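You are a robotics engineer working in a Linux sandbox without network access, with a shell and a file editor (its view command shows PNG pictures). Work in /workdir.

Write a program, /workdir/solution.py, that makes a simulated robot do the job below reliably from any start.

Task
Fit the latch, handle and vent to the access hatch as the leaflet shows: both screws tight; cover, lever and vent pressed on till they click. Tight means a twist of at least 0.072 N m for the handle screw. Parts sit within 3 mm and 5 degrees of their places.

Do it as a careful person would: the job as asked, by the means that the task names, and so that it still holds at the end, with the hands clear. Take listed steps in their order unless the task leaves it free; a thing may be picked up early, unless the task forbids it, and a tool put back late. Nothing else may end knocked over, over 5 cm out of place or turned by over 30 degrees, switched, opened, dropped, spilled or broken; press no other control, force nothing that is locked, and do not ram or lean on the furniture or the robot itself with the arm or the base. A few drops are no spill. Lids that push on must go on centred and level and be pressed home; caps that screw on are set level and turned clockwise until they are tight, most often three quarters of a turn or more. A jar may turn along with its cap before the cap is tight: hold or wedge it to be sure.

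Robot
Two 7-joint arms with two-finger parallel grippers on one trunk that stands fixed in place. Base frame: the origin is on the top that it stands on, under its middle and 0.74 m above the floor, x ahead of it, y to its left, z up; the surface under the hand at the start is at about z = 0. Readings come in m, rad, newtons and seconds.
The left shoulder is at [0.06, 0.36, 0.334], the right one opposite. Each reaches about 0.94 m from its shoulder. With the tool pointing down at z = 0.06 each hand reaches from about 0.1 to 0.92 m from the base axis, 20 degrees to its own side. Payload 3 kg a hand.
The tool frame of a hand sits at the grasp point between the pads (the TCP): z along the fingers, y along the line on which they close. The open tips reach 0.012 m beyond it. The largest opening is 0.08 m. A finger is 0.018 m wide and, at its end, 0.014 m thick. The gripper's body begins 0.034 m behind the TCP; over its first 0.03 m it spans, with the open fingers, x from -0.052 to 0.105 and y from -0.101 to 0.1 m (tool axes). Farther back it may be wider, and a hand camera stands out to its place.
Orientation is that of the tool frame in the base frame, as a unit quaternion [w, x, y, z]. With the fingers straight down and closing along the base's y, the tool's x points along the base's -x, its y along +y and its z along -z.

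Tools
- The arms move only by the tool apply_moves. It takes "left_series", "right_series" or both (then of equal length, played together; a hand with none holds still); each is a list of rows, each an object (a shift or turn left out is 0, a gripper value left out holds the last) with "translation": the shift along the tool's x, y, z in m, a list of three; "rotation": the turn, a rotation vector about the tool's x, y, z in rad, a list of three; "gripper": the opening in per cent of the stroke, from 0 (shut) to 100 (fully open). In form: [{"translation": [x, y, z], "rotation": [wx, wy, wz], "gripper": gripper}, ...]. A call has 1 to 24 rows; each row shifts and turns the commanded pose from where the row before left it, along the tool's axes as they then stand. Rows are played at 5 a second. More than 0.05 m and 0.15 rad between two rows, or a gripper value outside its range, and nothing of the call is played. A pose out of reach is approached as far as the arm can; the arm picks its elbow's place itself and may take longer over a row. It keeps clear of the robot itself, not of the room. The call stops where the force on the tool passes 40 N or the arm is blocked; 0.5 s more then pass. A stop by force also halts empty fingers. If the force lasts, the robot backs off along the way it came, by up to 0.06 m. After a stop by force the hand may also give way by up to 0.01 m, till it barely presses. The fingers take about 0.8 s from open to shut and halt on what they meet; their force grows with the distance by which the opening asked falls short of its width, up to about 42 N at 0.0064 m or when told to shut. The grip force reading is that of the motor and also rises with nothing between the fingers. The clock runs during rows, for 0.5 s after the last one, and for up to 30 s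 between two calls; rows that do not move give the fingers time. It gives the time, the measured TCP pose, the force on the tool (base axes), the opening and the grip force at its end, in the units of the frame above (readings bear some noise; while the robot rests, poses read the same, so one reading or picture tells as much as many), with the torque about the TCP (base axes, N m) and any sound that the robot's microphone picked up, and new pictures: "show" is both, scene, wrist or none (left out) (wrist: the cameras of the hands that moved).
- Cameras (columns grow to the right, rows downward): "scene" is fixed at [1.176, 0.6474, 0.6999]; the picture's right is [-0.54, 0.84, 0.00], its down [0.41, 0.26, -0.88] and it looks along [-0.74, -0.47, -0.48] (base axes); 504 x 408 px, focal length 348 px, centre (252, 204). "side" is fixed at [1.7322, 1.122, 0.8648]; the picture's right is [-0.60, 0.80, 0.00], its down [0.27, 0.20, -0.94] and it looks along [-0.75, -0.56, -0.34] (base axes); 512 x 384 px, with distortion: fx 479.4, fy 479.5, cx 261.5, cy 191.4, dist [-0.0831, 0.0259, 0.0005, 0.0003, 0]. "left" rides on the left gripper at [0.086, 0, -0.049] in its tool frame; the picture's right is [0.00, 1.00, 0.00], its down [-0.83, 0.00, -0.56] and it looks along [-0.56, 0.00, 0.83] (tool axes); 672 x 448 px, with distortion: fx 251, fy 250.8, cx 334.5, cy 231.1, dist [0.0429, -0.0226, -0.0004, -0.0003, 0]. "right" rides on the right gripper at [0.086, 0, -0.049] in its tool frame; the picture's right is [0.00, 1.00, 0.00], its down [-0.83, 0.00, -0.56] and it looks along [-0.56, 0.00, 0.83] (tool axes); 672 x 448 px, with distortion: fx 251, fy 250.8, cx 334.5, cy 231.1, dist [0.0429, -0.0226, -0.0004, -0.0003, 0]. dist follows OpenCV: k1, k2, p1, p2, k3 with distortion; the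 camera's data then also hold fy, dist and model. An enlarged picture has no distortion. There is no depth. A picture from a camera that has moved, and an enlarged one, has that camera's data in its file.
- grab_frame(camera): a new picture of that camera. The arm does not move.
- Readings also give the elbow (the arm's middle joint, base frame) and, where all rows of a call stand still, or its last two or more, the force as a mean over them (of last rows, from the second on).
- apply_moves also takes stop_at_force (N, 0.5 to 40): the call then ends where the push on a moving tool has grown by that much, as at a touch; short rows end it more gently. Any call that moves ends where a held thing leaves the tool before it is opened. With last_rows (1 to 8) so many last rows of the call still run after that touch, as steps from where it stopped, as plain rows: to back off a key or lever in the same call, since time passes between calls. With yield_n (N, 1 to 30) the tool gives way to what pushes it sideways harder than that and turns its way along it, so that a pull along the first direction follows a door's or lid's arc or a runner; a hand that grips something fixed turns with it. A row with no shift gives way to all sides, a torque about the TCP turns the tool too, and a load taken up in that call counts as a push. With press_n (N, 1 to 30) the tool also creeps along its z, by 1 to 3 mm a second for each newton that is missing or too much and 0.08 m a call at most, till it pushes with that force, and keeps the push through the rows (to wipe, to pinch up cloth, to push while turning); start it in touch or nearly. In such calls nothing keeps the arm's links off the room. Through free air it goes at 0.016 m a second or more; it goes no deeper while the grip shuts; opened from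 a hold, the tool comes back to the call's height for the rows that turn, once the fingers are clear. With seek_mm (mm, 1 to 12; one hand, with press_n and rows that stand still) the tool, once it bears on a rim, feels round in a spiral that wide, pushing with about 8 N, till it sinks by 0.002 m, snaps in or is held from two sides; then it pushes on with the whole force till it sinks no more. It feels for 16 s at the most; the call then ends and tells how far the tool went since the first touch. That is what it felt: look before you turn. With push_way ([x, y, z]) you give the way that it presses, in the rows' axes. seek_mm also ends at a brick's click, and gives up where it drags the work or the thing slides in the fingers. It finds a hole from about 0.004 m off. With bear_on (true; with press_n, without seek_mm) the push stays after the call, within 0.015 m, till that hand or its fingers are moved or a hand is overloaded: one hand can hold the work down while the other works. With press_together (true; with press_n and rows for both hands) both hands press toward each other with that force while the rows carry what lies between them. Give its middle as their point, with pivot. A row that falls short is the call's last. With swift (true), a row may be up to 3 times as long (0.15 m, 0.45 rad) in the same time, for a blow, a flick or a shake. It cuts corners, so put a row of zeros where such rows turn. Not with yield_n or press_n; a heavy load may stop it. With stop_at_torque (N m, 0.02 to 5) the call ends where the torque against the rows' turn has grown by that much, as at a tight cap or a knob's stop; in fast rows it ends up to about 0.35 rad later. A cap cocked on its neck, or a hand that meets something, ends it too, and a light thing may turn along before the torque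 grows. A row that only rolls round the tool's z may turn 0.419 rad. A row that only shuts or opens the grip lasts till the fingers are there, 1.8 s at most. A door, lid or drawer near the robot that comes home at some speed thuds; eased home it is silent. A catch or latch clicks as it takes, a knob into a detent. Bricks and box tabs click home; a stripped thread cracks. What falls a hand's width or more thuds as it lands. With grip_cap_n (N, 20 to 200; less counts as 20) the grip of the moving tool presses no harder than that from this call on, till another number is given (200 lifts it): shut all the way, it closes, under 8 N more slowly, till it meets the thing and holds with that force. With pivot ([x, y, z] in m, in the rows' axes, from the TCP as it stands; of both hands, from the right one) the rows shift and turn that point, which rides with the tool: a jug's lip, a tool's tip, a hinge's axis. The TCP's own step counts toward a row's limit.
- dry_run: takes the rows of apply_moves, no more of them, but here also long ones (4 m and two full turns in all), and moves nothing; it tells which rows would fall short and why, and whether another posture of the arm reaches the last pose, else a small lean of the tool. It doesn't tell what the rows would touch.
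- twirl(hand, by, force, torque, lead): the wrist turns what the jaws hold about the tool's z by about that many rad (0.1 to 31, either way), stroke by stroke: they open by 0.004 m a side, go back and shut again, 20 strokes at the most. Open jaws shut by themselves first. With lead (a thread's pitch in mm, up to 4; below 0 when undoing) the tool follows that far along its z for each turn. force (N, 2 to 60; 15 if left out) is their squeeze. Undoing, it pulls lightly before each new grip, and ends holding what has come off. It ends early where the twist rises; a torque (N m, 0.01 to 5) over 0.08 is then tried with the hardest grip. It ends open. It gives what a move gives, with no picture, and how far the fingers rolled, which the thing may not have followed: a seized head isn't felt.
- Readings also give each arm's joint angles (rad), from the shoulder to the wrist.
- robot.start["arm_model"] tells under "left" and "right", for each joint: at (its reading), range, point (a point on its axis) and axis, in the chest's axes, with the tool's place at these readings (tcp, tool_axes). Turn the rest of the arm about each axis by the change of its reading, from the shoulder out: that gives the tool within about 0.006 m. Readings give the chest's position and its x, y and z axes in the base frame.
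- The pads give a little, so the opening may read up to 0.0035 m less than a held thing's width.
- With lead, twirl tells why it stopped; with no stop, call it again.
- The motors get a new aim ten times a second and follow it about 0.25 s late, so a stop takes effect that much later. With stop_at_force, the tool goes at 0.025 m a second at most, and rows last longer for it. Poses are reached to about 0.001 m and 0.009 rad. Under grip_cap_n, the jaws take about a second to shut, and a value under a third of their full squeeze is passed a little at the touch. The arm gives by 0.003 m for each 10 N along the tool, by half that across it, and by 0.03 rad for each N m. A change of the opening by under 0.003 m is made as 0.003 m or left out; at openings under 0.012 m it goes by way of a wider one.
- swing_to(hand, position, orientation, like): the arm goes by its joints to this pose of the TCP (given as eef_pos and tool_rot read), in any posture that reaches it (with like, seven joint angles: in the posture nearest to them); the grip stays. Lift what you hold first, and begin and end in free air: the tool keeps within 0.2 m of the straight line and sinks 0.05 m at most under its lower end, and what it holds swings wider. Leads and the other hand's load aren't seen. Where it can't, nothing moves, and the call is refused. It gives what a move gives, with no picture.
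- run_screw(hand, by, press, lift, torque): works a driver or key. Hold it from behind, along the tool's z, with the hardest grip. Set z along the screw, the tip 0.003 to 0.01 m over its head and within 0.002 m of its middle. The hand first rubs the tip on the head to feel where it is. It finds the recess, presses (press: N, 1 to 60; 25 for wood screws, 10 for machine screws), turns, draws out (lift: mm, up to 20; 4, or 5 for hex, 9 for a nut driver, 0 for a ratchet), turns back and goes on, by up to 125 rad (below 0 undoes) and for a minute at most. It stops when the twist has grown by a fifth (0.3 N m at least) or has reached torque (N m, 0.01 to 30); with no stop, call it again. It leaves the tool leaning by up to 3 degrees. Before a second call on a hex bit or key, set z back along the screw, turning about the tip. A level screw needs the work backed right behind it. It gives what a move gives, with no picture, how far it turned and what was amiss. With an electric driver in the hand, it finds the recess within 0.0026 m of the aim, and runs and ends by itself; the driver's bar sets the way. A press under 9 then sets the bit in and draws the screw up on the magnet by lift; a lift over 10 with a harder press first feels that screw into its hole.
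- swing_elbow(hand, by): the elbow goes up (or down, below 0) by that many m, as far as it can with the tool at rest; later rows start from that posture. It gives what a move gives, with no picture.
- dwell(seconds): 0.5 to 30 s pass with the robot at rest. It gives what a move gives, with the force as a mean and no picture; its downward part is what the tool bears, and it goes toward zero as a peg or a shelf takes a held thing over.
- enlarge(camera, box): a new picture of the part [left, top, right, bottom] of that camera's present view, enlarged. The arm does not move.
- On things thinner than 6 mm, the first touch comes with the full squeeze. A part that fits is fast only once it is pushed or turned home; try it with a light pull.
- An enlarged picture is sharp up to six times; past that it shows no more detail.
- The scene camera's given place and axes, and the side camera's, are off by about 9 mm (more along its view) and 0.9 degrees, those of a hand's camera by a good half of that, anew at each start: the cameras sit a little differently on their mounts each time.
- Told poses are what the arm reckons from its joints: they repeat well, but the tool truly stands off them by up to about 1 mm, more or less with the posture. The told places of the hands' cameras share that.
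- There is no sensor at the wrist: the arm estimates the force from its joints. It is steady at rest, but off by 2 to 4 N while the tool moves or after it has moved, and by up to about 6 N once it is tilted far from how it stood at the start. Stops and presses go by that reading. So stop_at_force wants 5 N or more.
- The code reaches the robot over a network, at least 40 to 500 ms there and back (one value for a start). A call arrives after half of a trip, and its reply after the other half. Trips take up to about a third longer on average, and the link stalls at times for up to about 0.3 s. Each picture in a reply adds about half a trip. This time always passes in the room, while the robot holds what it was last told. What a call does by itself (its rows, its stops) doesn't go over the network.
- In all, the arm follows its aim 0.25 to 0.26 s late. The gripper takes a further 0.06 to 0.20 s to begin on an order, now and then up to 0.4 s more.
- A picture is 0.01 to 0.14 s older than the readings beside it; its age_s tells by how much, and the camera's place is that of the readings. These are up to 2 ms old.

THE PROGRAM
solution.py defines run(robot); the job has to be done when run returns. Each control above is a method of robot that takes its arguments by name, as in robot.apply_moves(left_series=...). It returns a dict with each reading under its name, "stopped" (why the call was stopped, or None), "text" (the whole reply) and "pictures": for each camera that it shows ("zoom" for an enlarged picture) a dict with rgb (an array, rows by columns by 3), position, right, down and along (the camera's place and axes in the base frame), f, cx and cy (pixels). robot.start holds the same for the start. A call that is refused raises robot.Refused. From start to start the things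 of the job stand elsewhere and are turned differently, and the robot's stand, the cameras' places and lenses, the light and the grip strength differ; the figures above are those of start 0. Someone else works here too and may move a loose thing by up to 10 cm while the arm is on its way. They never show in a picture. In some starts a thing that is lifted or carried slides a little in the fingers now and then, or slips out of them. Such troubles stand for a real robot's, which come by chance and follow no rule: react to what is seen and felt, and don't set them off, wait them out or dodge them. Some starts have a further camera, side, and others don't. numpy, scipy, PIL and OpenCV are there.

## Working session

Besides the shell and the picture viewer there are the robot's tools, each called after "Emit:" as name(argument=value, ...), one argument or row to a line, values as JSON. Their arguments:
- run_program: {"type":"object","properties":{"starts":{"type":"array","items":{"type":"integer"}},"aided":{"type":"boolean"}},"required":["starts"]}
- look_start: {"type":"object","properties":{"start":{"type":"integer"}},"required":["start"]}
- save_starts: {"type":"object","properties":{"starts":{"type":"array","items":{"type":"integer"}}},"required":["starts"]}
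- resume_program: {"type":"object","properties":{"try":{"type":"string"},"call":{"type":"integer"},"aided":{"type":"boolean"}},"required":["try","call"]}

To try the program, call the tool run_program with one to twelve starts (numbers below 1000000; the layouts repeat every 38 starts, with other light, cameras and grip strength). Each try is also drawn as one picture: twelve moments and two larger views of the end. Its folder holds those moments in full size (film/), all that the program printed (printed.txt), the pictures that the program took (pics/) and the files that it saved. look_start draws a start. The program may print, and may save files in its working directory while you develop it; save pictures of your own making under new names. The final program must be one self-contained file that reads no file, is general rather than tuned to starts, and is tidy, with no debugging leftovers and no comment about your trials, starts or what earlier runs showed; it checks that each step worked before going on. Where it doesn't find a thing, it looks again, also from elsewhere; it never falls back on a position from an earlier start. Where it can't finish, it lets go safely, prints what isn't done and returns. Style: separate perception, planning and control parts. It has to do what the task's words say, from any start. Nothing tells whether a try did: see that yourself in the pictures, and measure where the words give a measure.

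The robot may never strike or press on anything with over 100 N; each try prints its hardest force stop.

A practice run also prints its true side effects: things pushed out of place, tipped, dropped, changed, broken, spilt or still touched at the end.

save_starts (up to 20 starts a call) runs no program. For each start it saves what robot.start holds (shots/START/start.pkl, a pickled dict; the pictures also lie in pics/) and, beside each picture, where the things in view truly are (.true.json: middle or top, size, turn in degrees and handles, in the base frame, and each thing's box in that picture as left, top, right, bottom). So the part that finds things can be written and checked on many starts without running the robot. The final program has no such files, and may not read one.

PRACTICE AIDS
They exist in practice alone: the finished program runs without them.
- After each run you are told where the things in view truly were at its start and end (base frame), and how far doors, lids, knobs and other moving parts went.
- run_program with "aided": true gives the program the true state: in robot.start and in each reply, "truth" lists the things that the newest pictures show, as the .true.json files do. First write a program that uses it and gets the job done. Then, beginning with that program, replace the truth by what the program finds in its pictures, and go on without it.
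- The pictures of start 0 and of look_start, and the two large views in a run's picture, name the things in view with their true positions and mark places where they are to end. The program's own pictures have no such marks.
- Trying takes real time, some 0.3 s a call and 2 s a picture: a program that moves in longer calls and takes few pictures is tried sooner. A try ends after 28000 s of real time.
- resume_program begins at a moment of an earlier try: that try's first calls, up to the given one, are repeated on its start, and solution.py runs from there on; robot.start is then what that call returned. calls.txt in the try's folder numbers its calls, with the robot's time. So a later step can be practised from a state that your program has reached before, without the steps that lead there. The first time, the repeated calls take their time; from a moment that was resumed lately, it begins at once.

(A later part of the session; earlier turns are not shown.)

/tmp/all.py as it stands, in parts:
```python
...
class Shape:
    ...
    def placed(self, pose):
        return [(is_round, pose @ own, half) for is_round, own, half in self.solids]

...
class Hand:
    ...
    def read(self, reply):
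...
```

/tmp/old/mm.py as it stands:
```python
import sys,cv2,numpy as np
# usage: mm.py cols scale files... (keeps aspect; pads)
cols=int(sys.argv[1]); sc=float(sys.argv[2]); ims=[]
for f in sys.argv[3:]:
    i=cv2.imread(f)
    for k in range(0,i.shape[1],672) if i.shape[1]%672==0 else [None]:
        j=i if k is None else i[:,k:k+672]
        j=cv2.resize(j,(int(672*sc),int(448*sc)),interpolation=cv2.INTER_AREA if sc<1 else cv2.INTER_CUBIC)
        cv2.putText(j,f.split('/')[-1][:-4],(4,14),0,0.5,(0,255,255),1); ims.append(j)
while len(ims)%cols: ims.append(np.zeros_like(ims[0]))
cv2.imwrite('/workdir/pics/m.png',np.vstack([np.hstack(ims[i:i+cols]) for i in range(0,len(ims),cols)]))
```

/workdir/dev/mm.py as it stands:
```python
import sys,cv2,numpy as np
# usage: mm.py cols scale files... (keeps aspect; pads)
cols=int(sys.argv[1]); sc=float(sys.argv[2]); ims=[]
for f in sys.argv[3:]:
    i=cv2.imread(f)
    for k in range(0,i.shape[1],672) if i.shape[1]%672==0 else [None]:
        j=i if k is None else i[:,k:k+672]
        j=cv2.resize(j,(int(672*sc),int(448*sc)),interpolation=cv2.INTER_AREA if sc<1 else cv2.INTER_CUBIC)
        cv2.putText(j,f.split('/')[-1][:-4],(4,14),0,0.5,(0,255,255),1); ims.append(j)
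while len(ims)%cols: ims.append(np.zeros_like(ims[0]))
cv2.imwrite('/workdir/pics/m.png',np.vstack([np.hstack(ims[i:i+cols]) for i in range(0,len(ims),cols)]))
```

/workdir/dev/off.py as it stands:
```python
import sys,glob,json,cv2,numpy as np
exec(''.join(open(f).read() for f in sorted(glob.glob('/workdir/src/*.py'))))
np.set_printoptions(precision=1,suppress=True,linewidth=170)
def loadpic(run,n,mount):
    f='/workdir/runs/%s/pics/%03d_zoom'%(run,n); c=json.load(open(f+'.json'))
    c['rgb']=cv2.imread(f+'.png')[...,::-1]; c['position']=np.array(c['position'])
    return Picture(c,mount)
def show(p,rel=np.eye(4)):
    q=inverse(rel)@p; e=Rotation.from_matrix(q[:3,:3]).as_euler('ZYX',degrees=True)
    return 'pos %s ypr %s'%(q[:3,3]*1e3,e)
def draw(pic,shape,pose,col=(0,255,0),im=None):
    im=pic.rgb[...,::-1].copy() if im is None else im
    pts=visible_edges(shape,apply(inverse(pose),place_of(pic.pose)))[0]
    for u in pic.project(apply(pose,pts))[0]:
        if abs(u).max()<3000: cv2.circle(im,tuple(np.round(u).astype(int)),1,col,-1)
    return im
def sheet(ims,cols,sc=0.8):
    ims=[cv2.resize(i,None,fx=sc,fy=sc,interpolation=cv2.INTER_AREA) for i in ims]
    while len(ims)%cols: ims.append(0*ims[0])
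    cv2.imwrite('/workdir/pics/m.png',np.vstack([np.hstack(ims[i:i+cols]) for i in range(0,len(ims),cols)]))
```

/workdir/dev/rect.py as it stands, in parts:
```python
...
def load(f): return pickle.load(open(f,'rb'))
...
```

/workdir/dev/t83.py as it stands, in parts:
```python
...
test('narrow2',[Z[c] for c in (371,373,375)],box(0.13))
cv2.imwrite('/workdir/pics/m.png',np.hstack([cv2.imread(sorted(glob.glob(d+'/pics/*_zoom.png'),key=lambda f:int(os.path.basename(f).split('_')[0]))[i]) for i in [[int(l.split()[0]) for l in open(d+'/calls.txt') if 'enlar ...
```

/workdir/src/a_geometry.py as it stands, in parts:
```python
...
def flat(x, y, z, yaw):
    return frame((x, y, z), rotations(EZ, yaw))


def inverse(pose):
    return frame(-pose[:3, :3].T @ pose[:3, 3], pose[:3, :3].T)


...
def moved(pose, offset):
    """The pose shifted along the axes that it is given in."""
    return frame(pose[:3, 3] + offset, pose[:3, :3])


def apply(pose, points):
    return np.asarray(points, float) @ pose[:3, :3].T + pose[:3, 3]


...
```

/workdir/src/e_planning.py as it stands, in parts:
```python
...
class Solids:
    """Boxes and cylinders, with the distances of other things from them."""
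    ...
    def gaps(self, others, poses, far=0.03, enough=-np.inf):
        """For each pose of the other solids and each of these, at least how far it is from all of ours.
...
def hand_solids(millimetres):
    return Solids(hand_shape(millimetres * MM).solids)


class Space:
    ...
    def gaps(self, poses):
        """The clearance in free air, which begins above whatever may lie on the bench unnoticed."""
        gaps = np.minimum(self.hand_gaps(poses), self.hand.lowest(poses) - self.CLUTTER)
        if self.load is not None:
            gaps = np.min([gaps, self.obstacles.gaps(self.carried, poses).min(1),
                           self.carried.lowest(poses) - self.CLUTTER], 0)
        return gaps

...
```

View /workdir/pics/m.png

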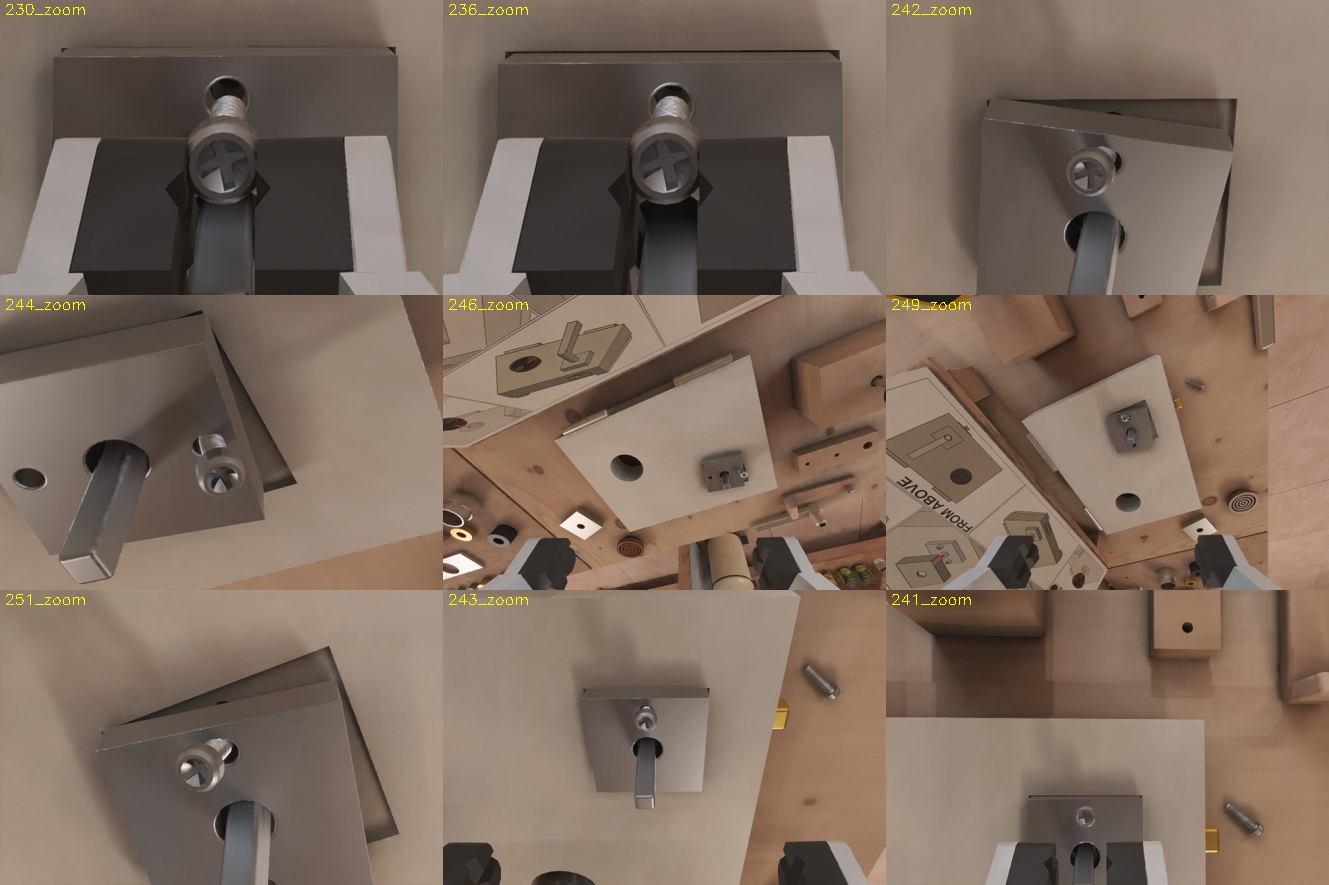

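```bash
cd /workdir; grep -h "inspect plate" runs/0[34]*/log.txt | sed 's/.*inspect plate//' | awk '{print}' | python -c "
import sys,re,numpy as np
R=[[float(x) for x in re.findall(r'-?\d+\.\d+',l)] for l in sys.stdin]
R=np.array([r for r in R if len(r)==8]); print(len(R)); np.set_printoptions(precision=2,suppress=True)
print(np.percentile(R,[0,3,16,50,84,97,100],axis=0))
"; grep -n "SPREAD =" src/*.py; cat runs/051_start426/printed.txt | cut -c1-120; cat runs/051_start424/printed.txt | cut -c1-120; tail -40 runs/051_start426/calls.txt | tr '\n' ';'
```

```text
51
[[ 0.48  0.67 -0.8  -1.   -5.2  -2.5  -0.5  -0.4 ]
 [ 0.62  0.69 -0.7  -0.9  -2.95 -0.3  -0.45 -0.3 ]
 [ 0.8   0.78 -0.3  -0.4  -0.4   0.   -0.3  -0.1 ]
 [ 0.85  0.79  0.1   0.   -0.2   0.1   0.    0.  ]
 [ 0.89  0.81  0.5   0.3   0.    0.3   0.2   0.1 ]
 [ 0.91  0.83  0.8   0.65  0.65  0.95  0.4   0.3 ]
 [ 0.92  0.96  0.8   1.2   1.4   3.    0.7   0.6 ]]
src/c_search.py:209:MOUNT_SPREAD = spread(4, 4, 9, 0.5, 0.5, 0.5)
src/c_search.py:346:LYING_SPREAD = spread(2, 2, 0.2, 0.3, 0.3, 4)
src/c_search.py:347:PROPPED_SPREAD = spread(5, 5, 5, 14, 14, 7)
src/c_search.py:348:STANDING_SPREAD = spread(2, 2, 0.5, 2, 2, 8)
src/c_search.py:349:DROOPING_SPREAD = spread(1, 1, 1.5, 2, 2, 3)
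src/c_search.py:350:GLANCE_SPREAD = spread(1, 1, 0.7, 0, 0, 3)
src/c_search.py:351:SEATED_SPREAD = spread(1.5, 1.5, 3, 2, 2, 2)
src/c_search.py:352:COCKED_SPREAD = spread(2.5, 2.5, 4, 7, 7, 3)
src/c_search.py:353:NUDGED_SPREAD = spread(2, 2, 1, 5, 3, 8)
src/c_search.py:354:SLID_SPREAD = spread(5, 0.5, 5, 3, 12, 3)
src/c_search.py:355:HELD_SPREAD = collections.defaultdict(lambda: spread(1, 0.3, 0.7, 0.5, 1, 1), {
Trouble while trying to fit the spindle: the spindle slipped out of the fingers.
Trouble while trying to fit the spindle: the hand can't get at the spindle.
Trouble while trying to fit the spindle: the arm can't reach the place.
Trouble while trying to fit the spindle: the arm can't reach the place.
Trouble while trying to fit the spindle: the arm can't reach the place.
Trouble while trying to fit the spindle: the arm can't reach the place.
Trouble while trying to fit the spindle: the arm can't reach the place.
Trouble while trying to fit the spindle: the arm can't reach the place.
Trouble while trying to fit the spindle: the arm can't reach the place.
Trouble while trying to fit the spindle: the arm can't reach the place.
Trouble while trying to fit the spindle: the arm can't reach the place.
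Trouble while trying to fit the spindle: the arm can't reach the place.
Trouble while trying to fit the spindle: the arm can't reach the place.
Trouble while trying to fit the spindle: the arm can't reach the place.
Not done: fit the spindle, fit the cassette, fit the rose plate, fit the first screw, fit the second screw, tighten the 
Trouble while trying to fit the first screw: the screw slipped out of the fingers.
Trouble while trying to fit the first screw: the first screw does not go into its seat.
Trouble while trying to fit the first screw: the first screw does not go into its seat.
Trouble while trying to fit the second screw: the screw slipped out of the fingers.
Trouble while trying to fit the second screw: the screw slipped out of the fingers.
Trouble while trying to fit the second screw: the hand can't get at the second screw.
Trouble while trying to fit the second screw: the arm can't reach the place.
Trouble while trying to fit the second screw: the arm can't reach the place.
Trouble while trying to fit the second screw: the arm can't reach the place.
Trouble while trying to fit the second screw: the arm can't reach the place.
Trouble while trying to fit the second screw: the arm can't reach the place.
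Trouble while trying to fit the second screw: the arm can't reach the place.
Trouble while trying to fit the second screw: the arm can't reach the place.
Trouble while trying to fit the second screw: the arm can't reach the place.
Trouble while trying to fit the second screw: the arm can't reach the place.
Trouble while trying to fit the second screw: the arm can't reach the place.
Trouble while trying to fit the second screw: the arm can't reach the place.
Not done: fit the second screw, tighten the screws, fit the rose cover, fit the lever, fit the vent.
300 467.9 s swing_to;301 468.1 s enlarge;302 469.4 s swing_to;303 469.6 s enlarge;304 470.9 s swing_to;305 471.2 s enlarge;306 472.4 s swing_to;307 472.7 s enlarge;308 473.9 s swing_to;309 474.2 s enlarge;310 475.6 s swing_to;311 475.9 s enlarge;312 477.1 s swing_to;313 477.3 s enlarge;314 478.6 s swing_to;315 478.8 s enlarge;316 480.1 s swing_to;317 480.3 s enlarge;318 481.6 s swing_to;319 481.8 s enlarge;320 483.2 s swing_to;321 483.5 s enlarge;322 484.7 s swing_to;323 485.0 s enlarge;324 486.2 s swing_to;325 486.5 s enlarge;326 487.7 s swing_to;327 488.0 s enlarge;328 489.2 s swing_to;329 489.5 s enlarge;330 490.9 s swing_to;331 491.1 s enlarge;332 492.4 s swing_to;333 492.6 s enlarge;334 493.9 s swing_to;335 494.1 s enlarge;336 495.4 s swing_to;337 495.6 s enlarge;338 496.9 s swing_to;339 497.1 s enlarge;
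```

View /workdir/runs/051_start426/film.png

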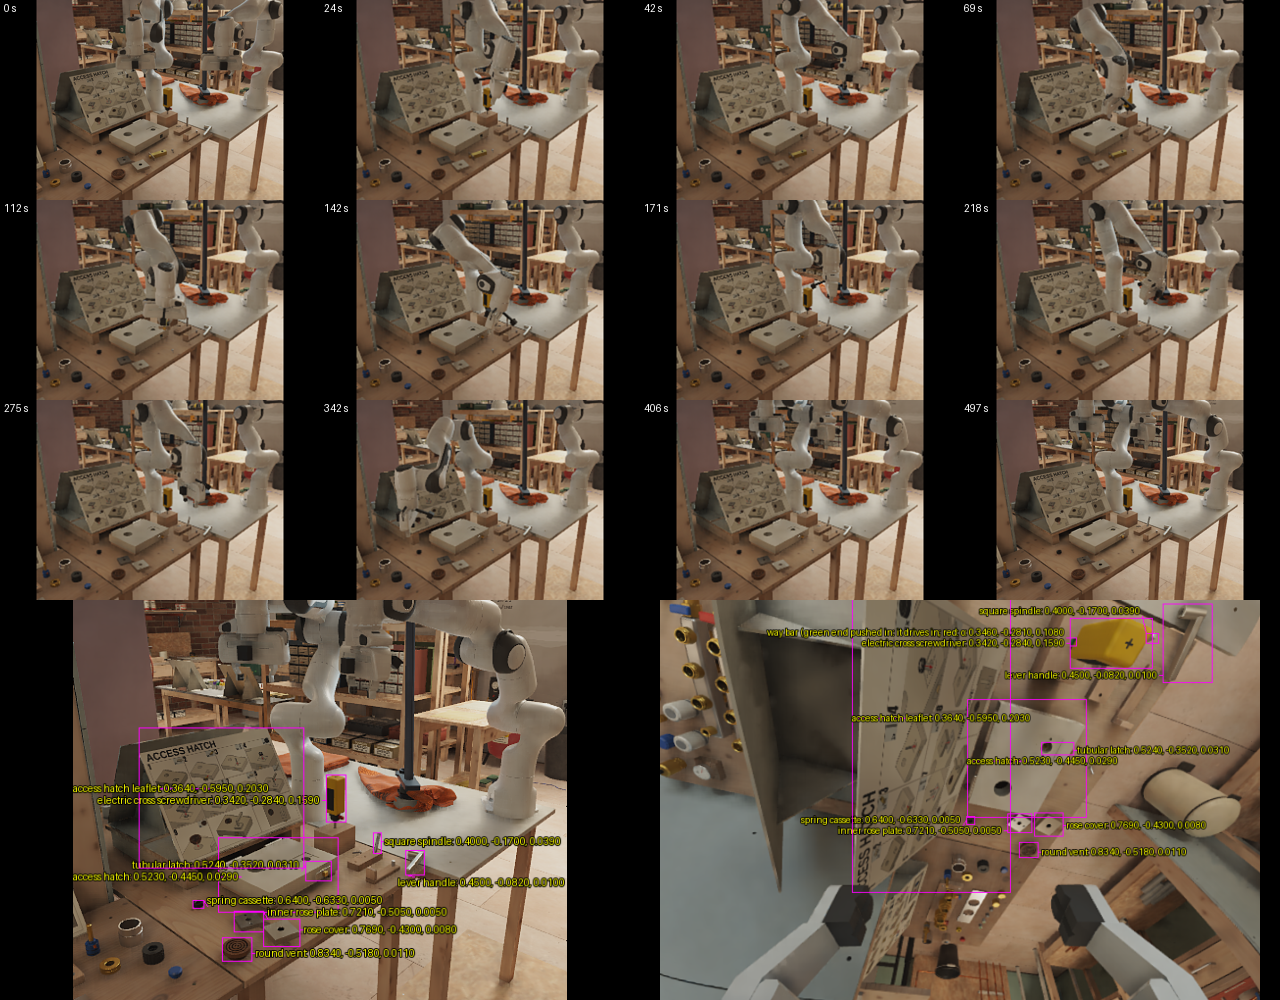

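```bash
cd /workdir; sed -n 78,190p runs/051_start426/calls.txt | awk '{printf "%s:%s ", $1, substr($4,1,2)}'; echo; cd runs/051_start426/pics; python ../../../dev/mm.py 5 0.4 $(ls | grep zoom.png | sort -n | awk -F_ '$1>=95' | head -35)
```

```text
78:sw 79:en 80:sw 81:en 82:ap 83:ap 84:ap 85:ap 86:ap 87:sw 88:en 89:sw 90:en 91:sw 92:sw 93:en 94:sw 95:sw 96:sw 97:en 98:sw 99:en 100:sw 101:en 102:sw 103:en 104:sw 105:en 106:sw 107:en 108:sw 109:sw 110:en 111:sw 112:sw 113:sw 114:en 115:sw 116:en 117:sw 118:sw 119:en 120:sw 121:en 122:sw 123:en 124:sw 125:en 126:sw 127:sw 128:en 129:sw 130:en 131:sw 132:en 133:sw 134:en 135:sw 136:en 137:sw 138:en 139:sw 140:en 141:sw 142:en 143:sw 144:en 145:sw 146:en 147:sw 148:en 149:sw 150:en 151:sw 152:en 153:sw 154:en 155:sw 156:en 157:sw 158:en 159:sw 160:en 161:sw 162:en 163:sw 164:sw 165:sw 166:en 167:sw 168:sw 169:en 170:sw 171:en 172:sw 173:sw 174:en 175:sw 176:sw 177:sw 178:en 179:sw 180:sw 181:en 182:sw 183:sw 184:en 185:sw 186:en 187:sw 188:sw 189:en 190:sw 
```

View /workdir/pics/m.png

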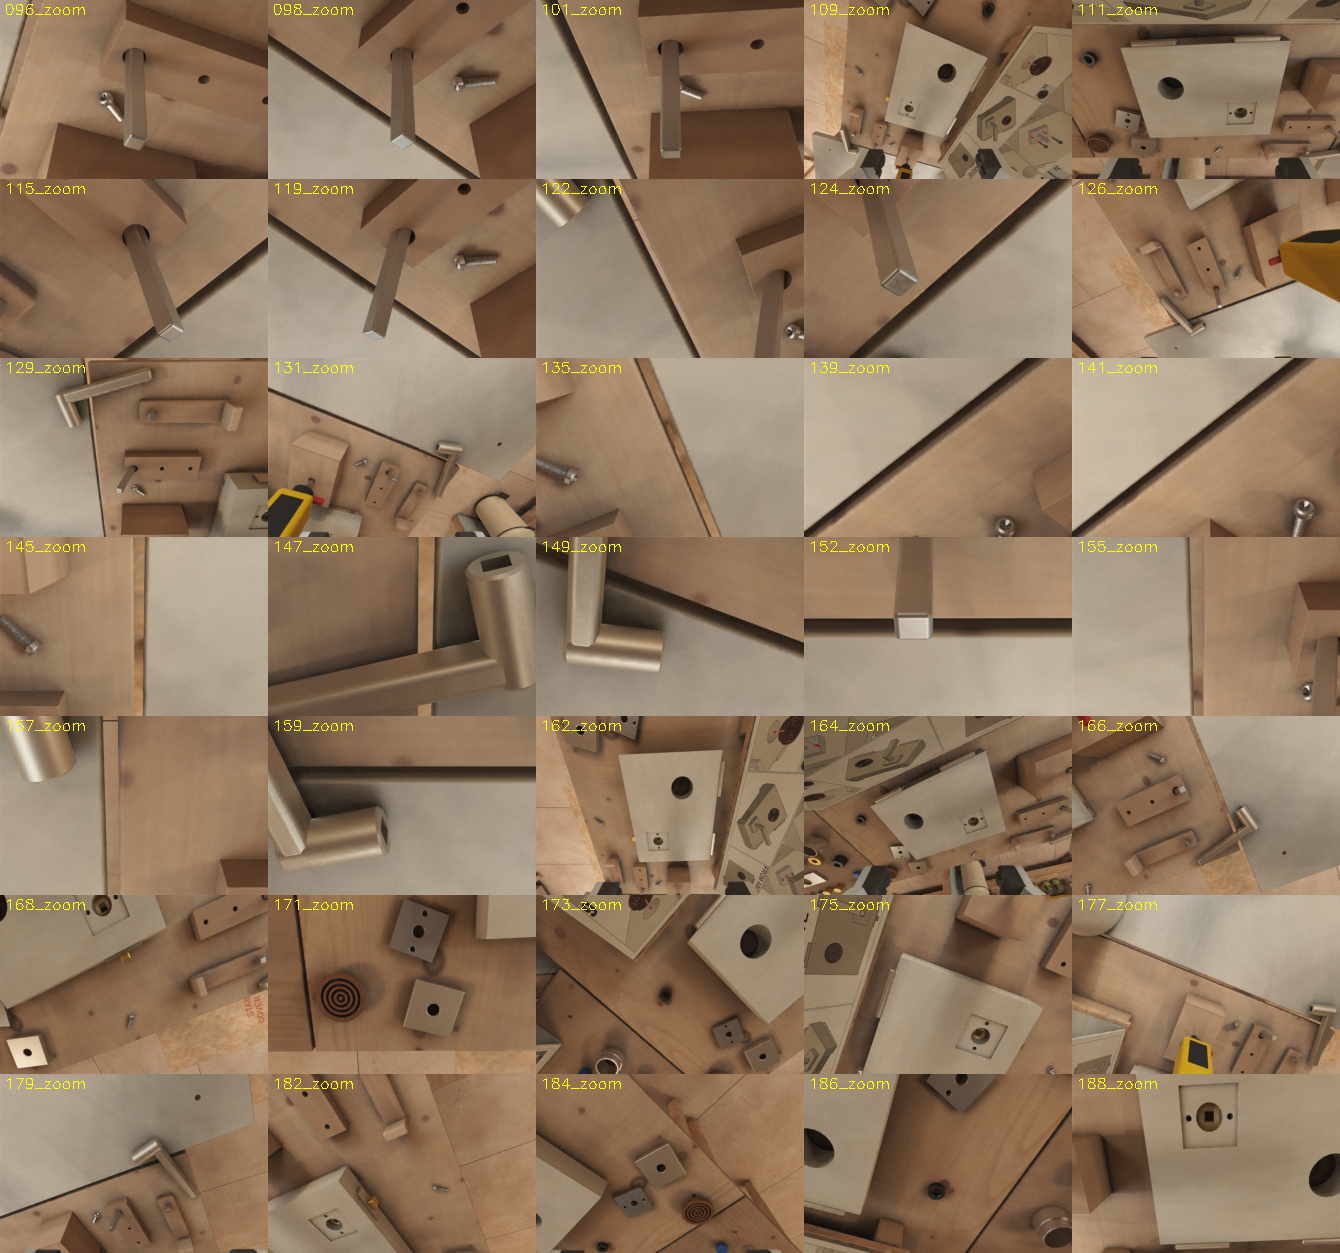

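```bash
cd /workdir; awk '{printf "%s:%s ", $1, substr($4,1,2)}' runs/051_start424/calls.txt | tr ' ' '\n' | grep -n -c . ; cd runs/051_start424/pics; ls | grep zoom.png | sed 's/_zoom.png//' | sort -n | tr '\n' ' ' | cut -c1-1800
```

```text
691
016 018 021 023 026 029 032 034 036 039 041 044 046 049 051 054 056 059 065 068 069 071 072 088 091 093 096 098 104 106 107 110 111 119 123 126 128 130 136 138 139 141 142 150 153 156 158 160 166 169 170 172 173 180 183 185 187 190 195 200 202 204 206 209 211 213 215 218 220 226 228 235 237 241 248 251 252 254 255 262 263 269 270 277 278 284 285 291 292 296 302 303 309 310 316 317 324 325 341 343 345 347 349 351 353 356 358 360 362 364 366 368 370 373 376 383 386 387 389 390 397 398 404 405 415 416 423 424 430 431 437 438 448 449 456 457 465 466 482 484 486 488 491 498 502 503 505 506 512 522 524 527 529 532 537 539 541 548 550 552 560 564 566 568 570 572 574 576 578 580 583 585 588 593 595 598 600 602 604 606 608 611 613 615 617 619 621 623 625 627 629 633 636 638 640 642 644 646 648 650 652 654 656 658 660 662 664 666 668 670 672 674 676 678 680 682 684 686 688 690 692 694 696 698 700 702 704 706 708 710 712 715 717 719 721 723 725 727 729 731 733 735 737 739 741 743 
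```

View /workdir/runs/051_start424/film.png

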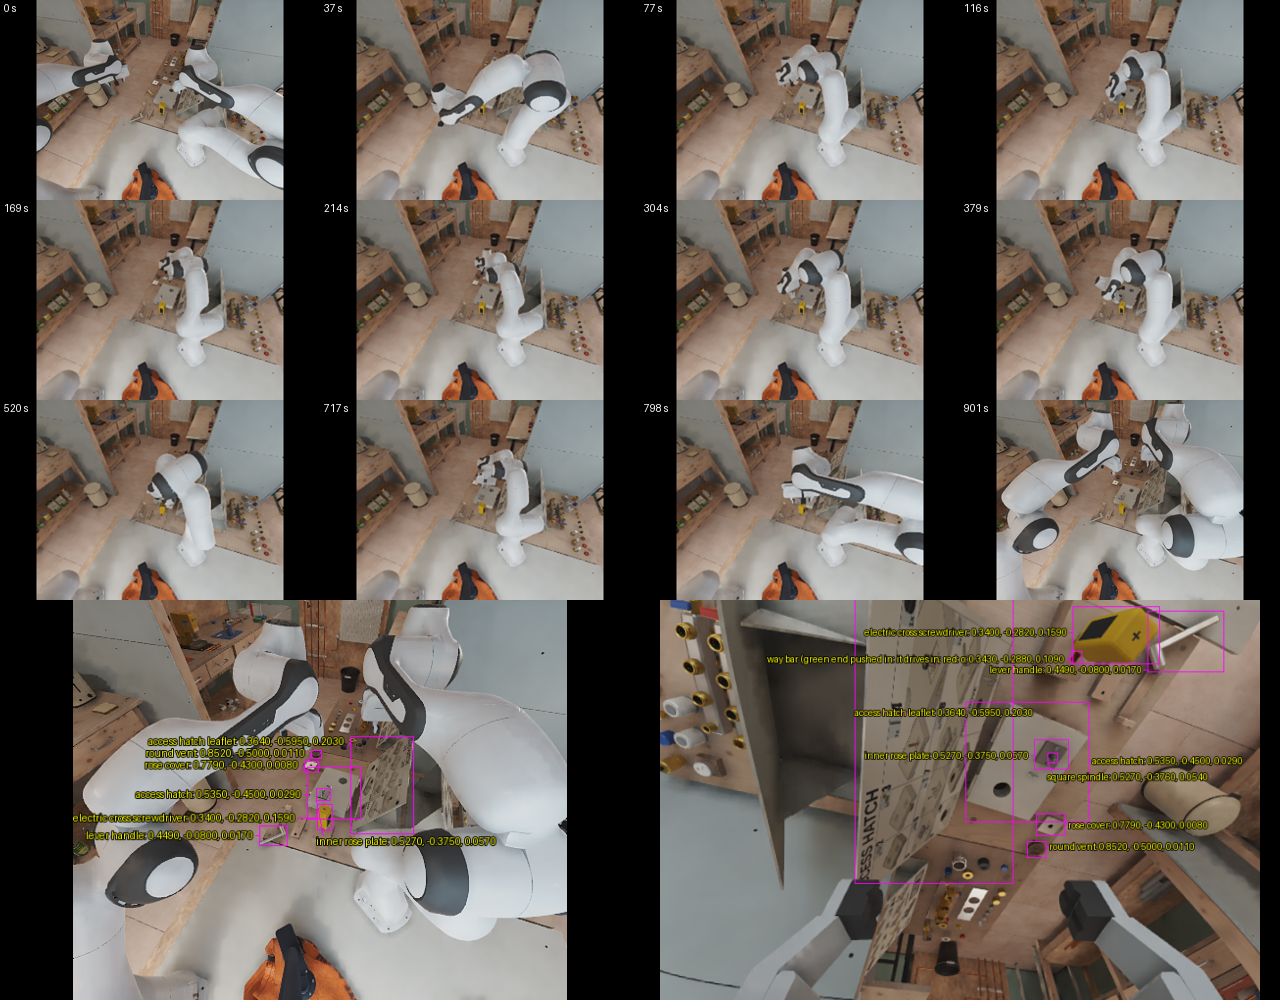

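```bash
cd /workdir/runs/051_start424/pics; python ../../../dev/mm.py 6 0.33 $(ls | grep zoom.png | sort -n | awk -F_ '$1>=482 && $1<=644' | head -54); ls ../film
```

```text
00_0s.png
01_37s.png
02_77s.png
03_116s.png
04_169s.png
05_214s.png
06_304s.png
07_379s.png
08_520s.png
09_717s.png
10_798s.png
11_901s.png
```

View /workdir/pics/m.png

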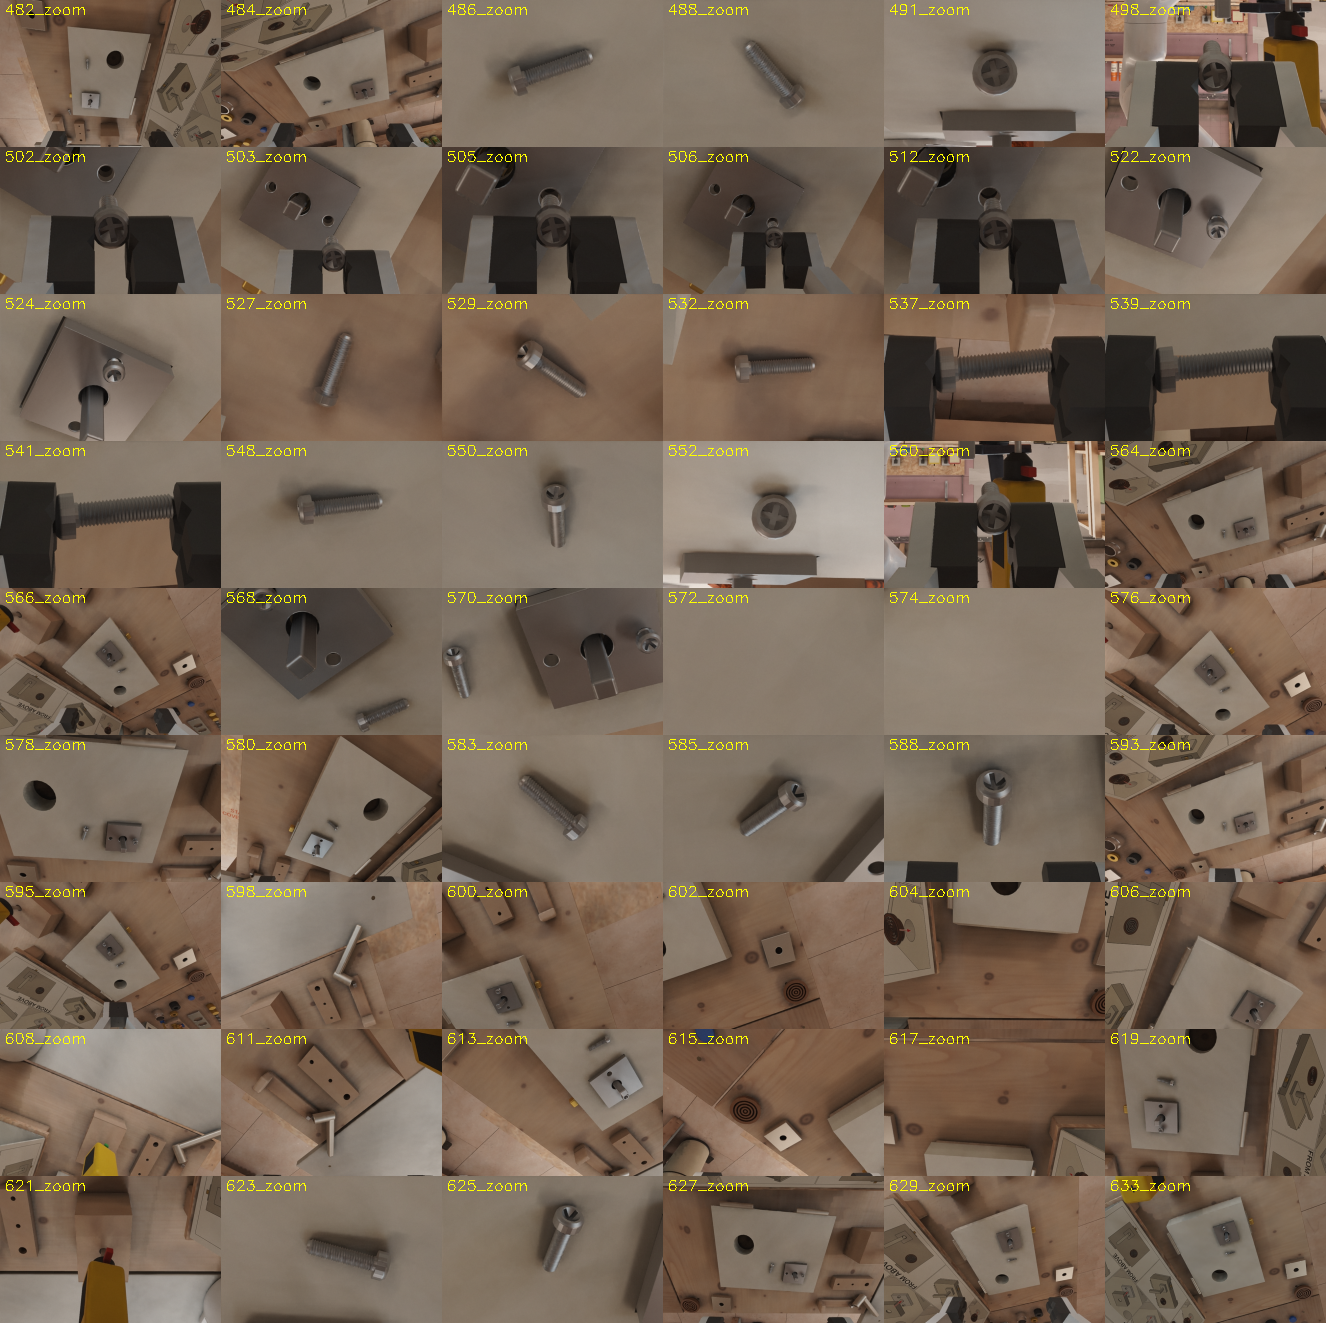

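```bash
cd /workdir/runs/051_start424/pics; python ../../../dev/mm.py 3 0.66 633_zoom.png 636_zoom.png 638_zoom.png 640_zoom.png 642_zoom.png 644_zoom.png 743_zoom.png ../film/10_798s.png ../film/11_901s.png; python - <<'E'
import json
for n in (629,633,636,638,640,642,644,646,648,650,743): 
    j=json.load(open('%d_zoom.json'%n)); print(n,j['position'],j['along'])
E
sed -n 575,600p ../calls.txt | tr '\n' ';'
```

```text
629 [0.4737, -0.2926, 0.3046] [0.2151, -0.5198, -0.8268]
633 [0.4165, -0.1526, 0.528] [0.2161, -0.5192, -0.8269]
636 [0.4165, -0.1525, 0.5279] [0.2166, -0.5196, -0.8265]
638 [0.4165, -0.1525, 0.5279] [0.2165, -0.5196, -0.8266]
640 [0.4165, -0.1525, 0.5279] [0.2165, -0.5196, -0.8266]
642 [0.4165, -0.1525, 0.5279] [0.2165, -0.5196, -0.8266]
644 [0.4165, -0.1526, 0.5279] [0.2165, -0.5196, -0.8266]
646 [0.4165, -0.1525, 0.5279] [0.2165, -0.5196, -0.8266]
648 [0.4165, -0.1525, 0.5279] [0.2165, -0.5196, -0.8265]
650 [0.4165, -0.1526, 0.5279] [0.2165, -0.5196, -0.8266]
743 [0.4165, -0.1526, 0.5279] [0.2165, -0.5196, -0.8265]
575 817.9 s enlarge;576 827.3 s swing_to;577 827.4 s enlarge;578 831.2 s swing_to;579 831.2 s enlarge;580 834.0 s swing_to;581 836.7 s swing_to;582 838.8 s swing_to;583 838.9 s enlarge;584 839.9 s swing_to;585 840.0 s enlarge;586 841.0 s swing_to;587 841.1 s enlarge;588 842.1 s swing_to;589 842.2 s enlarge;590 843.2 s swing_to;591 843.3 s enlarge;592 844.4 s swing_to;593 844.5 s enlarge;594 845.5 s swing_to;595 845.6 s enlarge;596 846.7 s swing_to;597 846.8 s enlarge;598 847.8 s swing_to;599 847.9 s enlarge;600 848.9 s swing_to;
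```

View /workdir/pics/m.png

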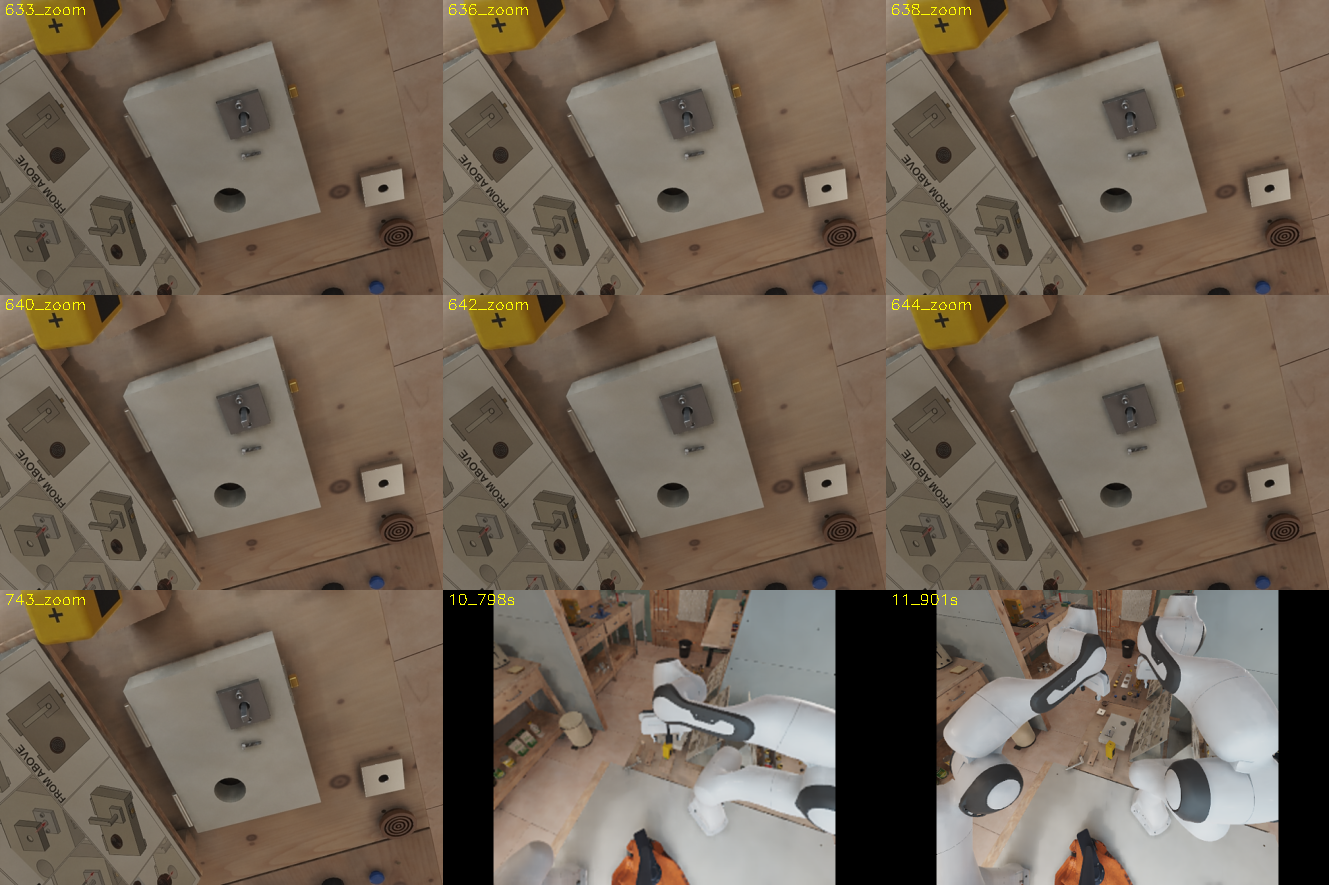

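```bash
cd /workdir/runs/051_start424/pics; python - <<'E'
import cv2,glob,numpy as np,subprocess
F=sorted(glob.glob('*_zoom.png'),key=lambda f:int(f[:-9]))
out=[]
for f in F:
    if int(f[:-9])>634: break
    h=cv2.cvtColor(cv2.imread(f),cv2.COLOR_BGR2HSV)
    if ((h[...,0]>17)&(h[...,0]<30)&(h[...,1]>190)&(h[...,2]>60)).sum()>2500: out.append(f)
print(out)
subprocess.run(['python','/workdir/dev/mm.py','5','0.4']+out[:30])
E
```

```text
['029_zoom.png', '044_zoom.png', '356_zoom.png', '366_zoom.png', '368_zoom.png', '383_zoom.png', '498_zoom.png', '560_zoom.png', '608_zoom.png', '621_zoom.png', '633_zoom.png']
```

View /workdir/pics/m.png

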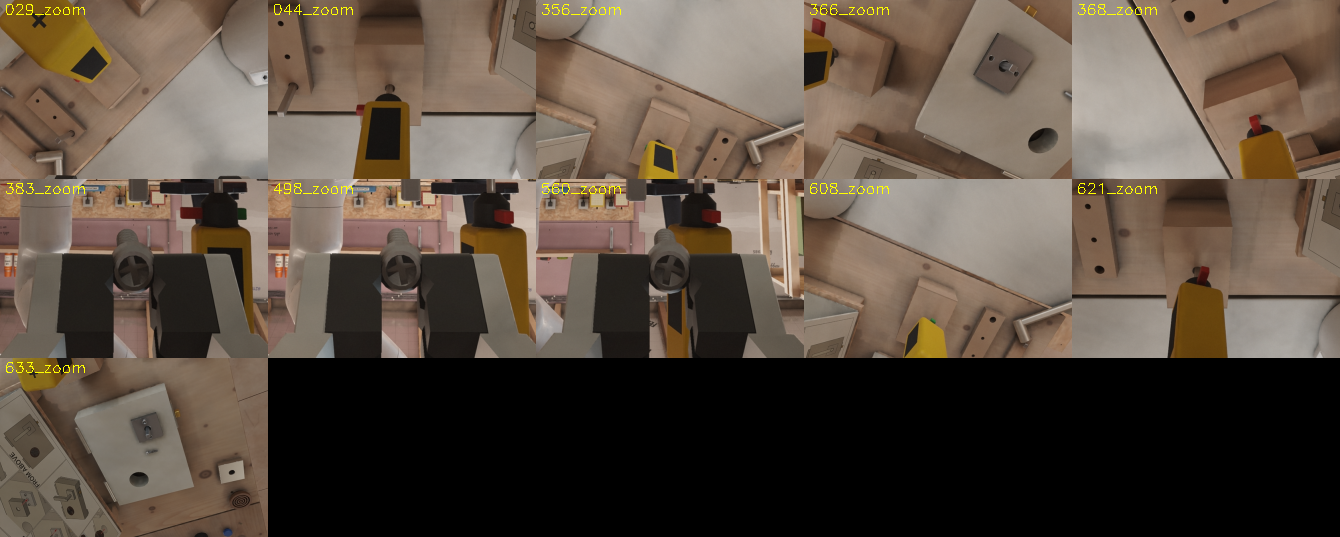

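```bash
cd /workdir; cat src/d_kinematics.py | sed -n 1,60p; cat > dev/t111.py <<'E'
exec(open('/workdir/dev/off.py').read())
R='051_start424'
D=flat(.342,-.284,.006,(135+180)*DEG)
for n in (251,254,262,284,291,296,302,386,389,397,404,415,423,430,448,465,502,505):
    a=loadpic(R,n,np.eye(4)); tool=a.told@inverse(Hand.TOLD_MOUNT); end=moved(tool,-EZ*.02)
    S=Solids(DRIVER.shape.placed(D))
    g=S.gaps(hand_solids(8),[tool,end],far=.2)
    top=apply(D,np.array([0,0,.2207]))
    print(n,'z',tool[:3,2]*100,'tcp',tool[:3,3]*1e3,'gap',g.min(1)*1e3,g.argmin(1),'driver top in tool',apply(inverse(end),top)*1e3)
E
python dev/t111.py
```

```text
# ======================================================================================
# Planning: the arms
# ======================================================================================

def angle_about(axis, a, b):
    """The turn about an axis that takes the vectors a to the vectors b."""
    return np.arctan2(np.cross(a, b) @ axis, np.sum(a * b, -1) - (a @ axis) * (b @ axis))


def angles_about_two(first, second, a, b):
    """Both ways to take a to b by a turn about the second axis and then one about the first.

    The axes are at right angles. Each way comes with the mask of the rows for which it exists.
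    """
    along_first, along_second = b @ first, a @ second
    rest = np.sum(a * a, -1) - along_first ** 2 - along_second ** 2
    across = np.sqrt(np.maximum(rest, 0))[:, None] * np.cross(first, second)
    middle = along_first[:, None] * first + along_second[:, None] * second
    return [(angle_about(first, c, b), angle_about(second, a, c), rest > 0)
            for c in (middle + across, middle - across)]


class Arm:
    """Kinematics of one arm, with its links as rows of spheres."""

    def __init__(self, start, side):
        model = start["arm_model"][side]
        chest = frame(start["chest position"], np.array(start["chest axes"]).T)
        self.side = side
        self.low, self.high = np.array(model["range"]).T
        self.axes = unit(np.array(model["axis"]) @ chest[:3, :3].T)
        self.points = apply(chest, model["point"])
        self.tool = chest @ frame(model["tcp"], Rotation.from_matrix(np.array(model["tool_axes"]).T).as_matrix())
        straight = self.links(-np.array([model["at"]]))[0]
        self.axes = np.array([straight[i + 1, :3, :3] @ self.axes[i] for i in range(7)])
        self.points = np.array([apply(straight[i + 1], self.points[i]) for i in range(7)])
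        self.tool = straight[7] @ self.tool
        self.shoulder, self.elbow, self.wrist = shoulder, elbow, wrist = self.points[[1, 3, 5]]
        upper, fore, across = self.axes[2], self.axes[4], self.axes[3]
        flange = apply(self.tool, (0, 0, -0.21))
        spheres = ([(0, shoulder - EZ * d, 0.085) for d in (0.1, 0.2, 0.28)]
                   + [(1, shoulder + self.axes[1] * d, 0.07) for d in (-0.06, 0.06)]
                   + [(2, shoulder + upper * np.sign(upper @ (elbow - shoulder)) * d, 0.068) for d in (0.1, 0.17, 0.24)]
                   + [(3, elbow + across * d, 0.062) for d in (-0.055, 0.055)]
                   + [(5, wrist - fore * np.sign(fore @ (wrist - elbow)) * d, 0.066) for d in (0.3, 0.23, 0.16)]
                   + [(5, wrist - fore * np.sign(fore @ (wrist - elbow)) * d + self.axes[5] * side, 0.056)
                      for d in (0.09, 0) for side in (-0.07, 0, 0.03)]
                   + [(6, flange + self.tool[:3, 2] * d, 0.052) for d in (-0.035, 0.01)])
        self.sphere_links = np.array([link for link, _, _ in spheres])
        self.sphere_points = np.array([[*point, 1] for _, point, _ in spheres])
        self.radii = np.array([radius for _, _, radius in spheres])

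    def links(self, joints):
        """For each posture, the motions of the foot and the seven links from the zero posture."""
        poses = np.tile(np.eye(4), (len(joints), 8, 1, 1))
        for i in range(7):
            step = np.tile(np.eye(4), (len(joints), 1, 1))
            step[:, :3, :3] = rotations(self.axes[i], joints[:, i])
251 z [-18.9 -58.8 -78.6] tcp [ 516.2 -352.1  136.8] gap [54. 54.] [9 9] driver top in tool [ 62.2 185.6 -93.5]
254 z [-19.3 -59.5 -78. ] tcp [ 515.8 -351.4   96.6] gap [53.5 53.5] [9 9] driver top in tool [  88.5  184.8 -123.7]
262 z [-19.3 -58.2 -79. ] tcp [ 515.3 -351.5   96.5] gap [53.4 53.4] [9 9] driver top in tool [  86.3  184.9 -124.6]
284 z [-20.3 -57.3 -79.4] tcp [ 516.  -351.3   95.9] gap [55. 55.] [9 9] driver top in tool [  84.1  188.  -123.1]
291 z [-19.1 -55.5 -81. ] tcp [ 515.2 -350.6   97. ] gap [53.6 53.6] [9 9] driver top in tool [  81.2  186.  -125.2]
296 z [-15.6 -50.4 -85. ] tcp [ 514.4 -353.8   97.3] gap [51.9 51.9] [9 9] driver top in tool [  72.4  182.7 -135.3]
302 z [-16.3 -50.3 -84.9] tcp [ 514.2 -354.    97.1] gap [52.4 52.4] [9 9] driver top in tool [  72.7  183.4 -134.1]
386 z [ 40.  -46.3 -79.1] tcp [ 506.  -354.4  156.8] gap [20.6  8.8] [12 12] driver top in tool [ -72.1   78.1 -169.2]
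389 z [ 32.9 -39.8 -85.6] tcp [ 507.7 -355.3  112.9] gap [20.5 20.5] [12 12] driver top in tool [ -69.    81.9 -197.4]
397 z [ 33.5 -39.1 -85.7] tcp [ 514.4 -355.9  113.1] gap [25.4 25.4] [12 12] driver top in tool [ -72.7   85.4 -200.4]
404 z [ 33.9 -38.4 -85.9] tcp [ 518.1 -356.9  113.9] gap [28.1 28.1] [12 12] driver top in tool [ -75.2   87.3 -201.7]
415 z [ 32.4 -37.3 -86.9] tcp [ 514.6 -359.8  108.6] gap [31.1 31.1] [12 12] driver top in tool [ -78.2   82.2 -204.2]
423 z [ 33.6 -37.  -86.6] tcp [ 517.2 -359.3  108. ] gap [31.3 31.3] [12 12] driver top in tool [ -76.6   83.2 -206.8]
430 z [ 32.6 -37.  -87. ] tcp [ 517.  -356.8  107.8] gap [30.4 30.4] [12 12] driver top in tool [ -76.7   85.9 -204.8]
448 z [ 30.6 -37.1 -87.7] tcp [ 506.2 -353.7   98. ] gap [22.5 22.5] [12 12] driver top in tool [ -67.7   81.9 -206.4]
465 z [ 30.7 -36.6 -87.8] tcp [ 507.8 -357.2   99.6] gap [26.8 26.8] [12 12] driver top in tool [ -72.4   80.1 -207. ]
502 z [-18.2 -58.8 -78.8] tcp [ 516.8 -352.   136.7] gap [53.4 53.4] [9 9] driver top in tool [ 66.4 184.  -94.8]
505 z [-18.9 -58.6 -78.8] tcp [ 516.6 -352.7   96.1] gap [53.7 53.7] [9 9] driver top in tool [  92.3  183.1 -125.9]
```

```bash
cd /workdir/runs/051_start433/pics; python ../../../dev/mm.py 8 0.25 $(ls | grep zoom.png | sort -n | awk -F_ '$1>=483' | head -88)
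```

```text
(no output)
```

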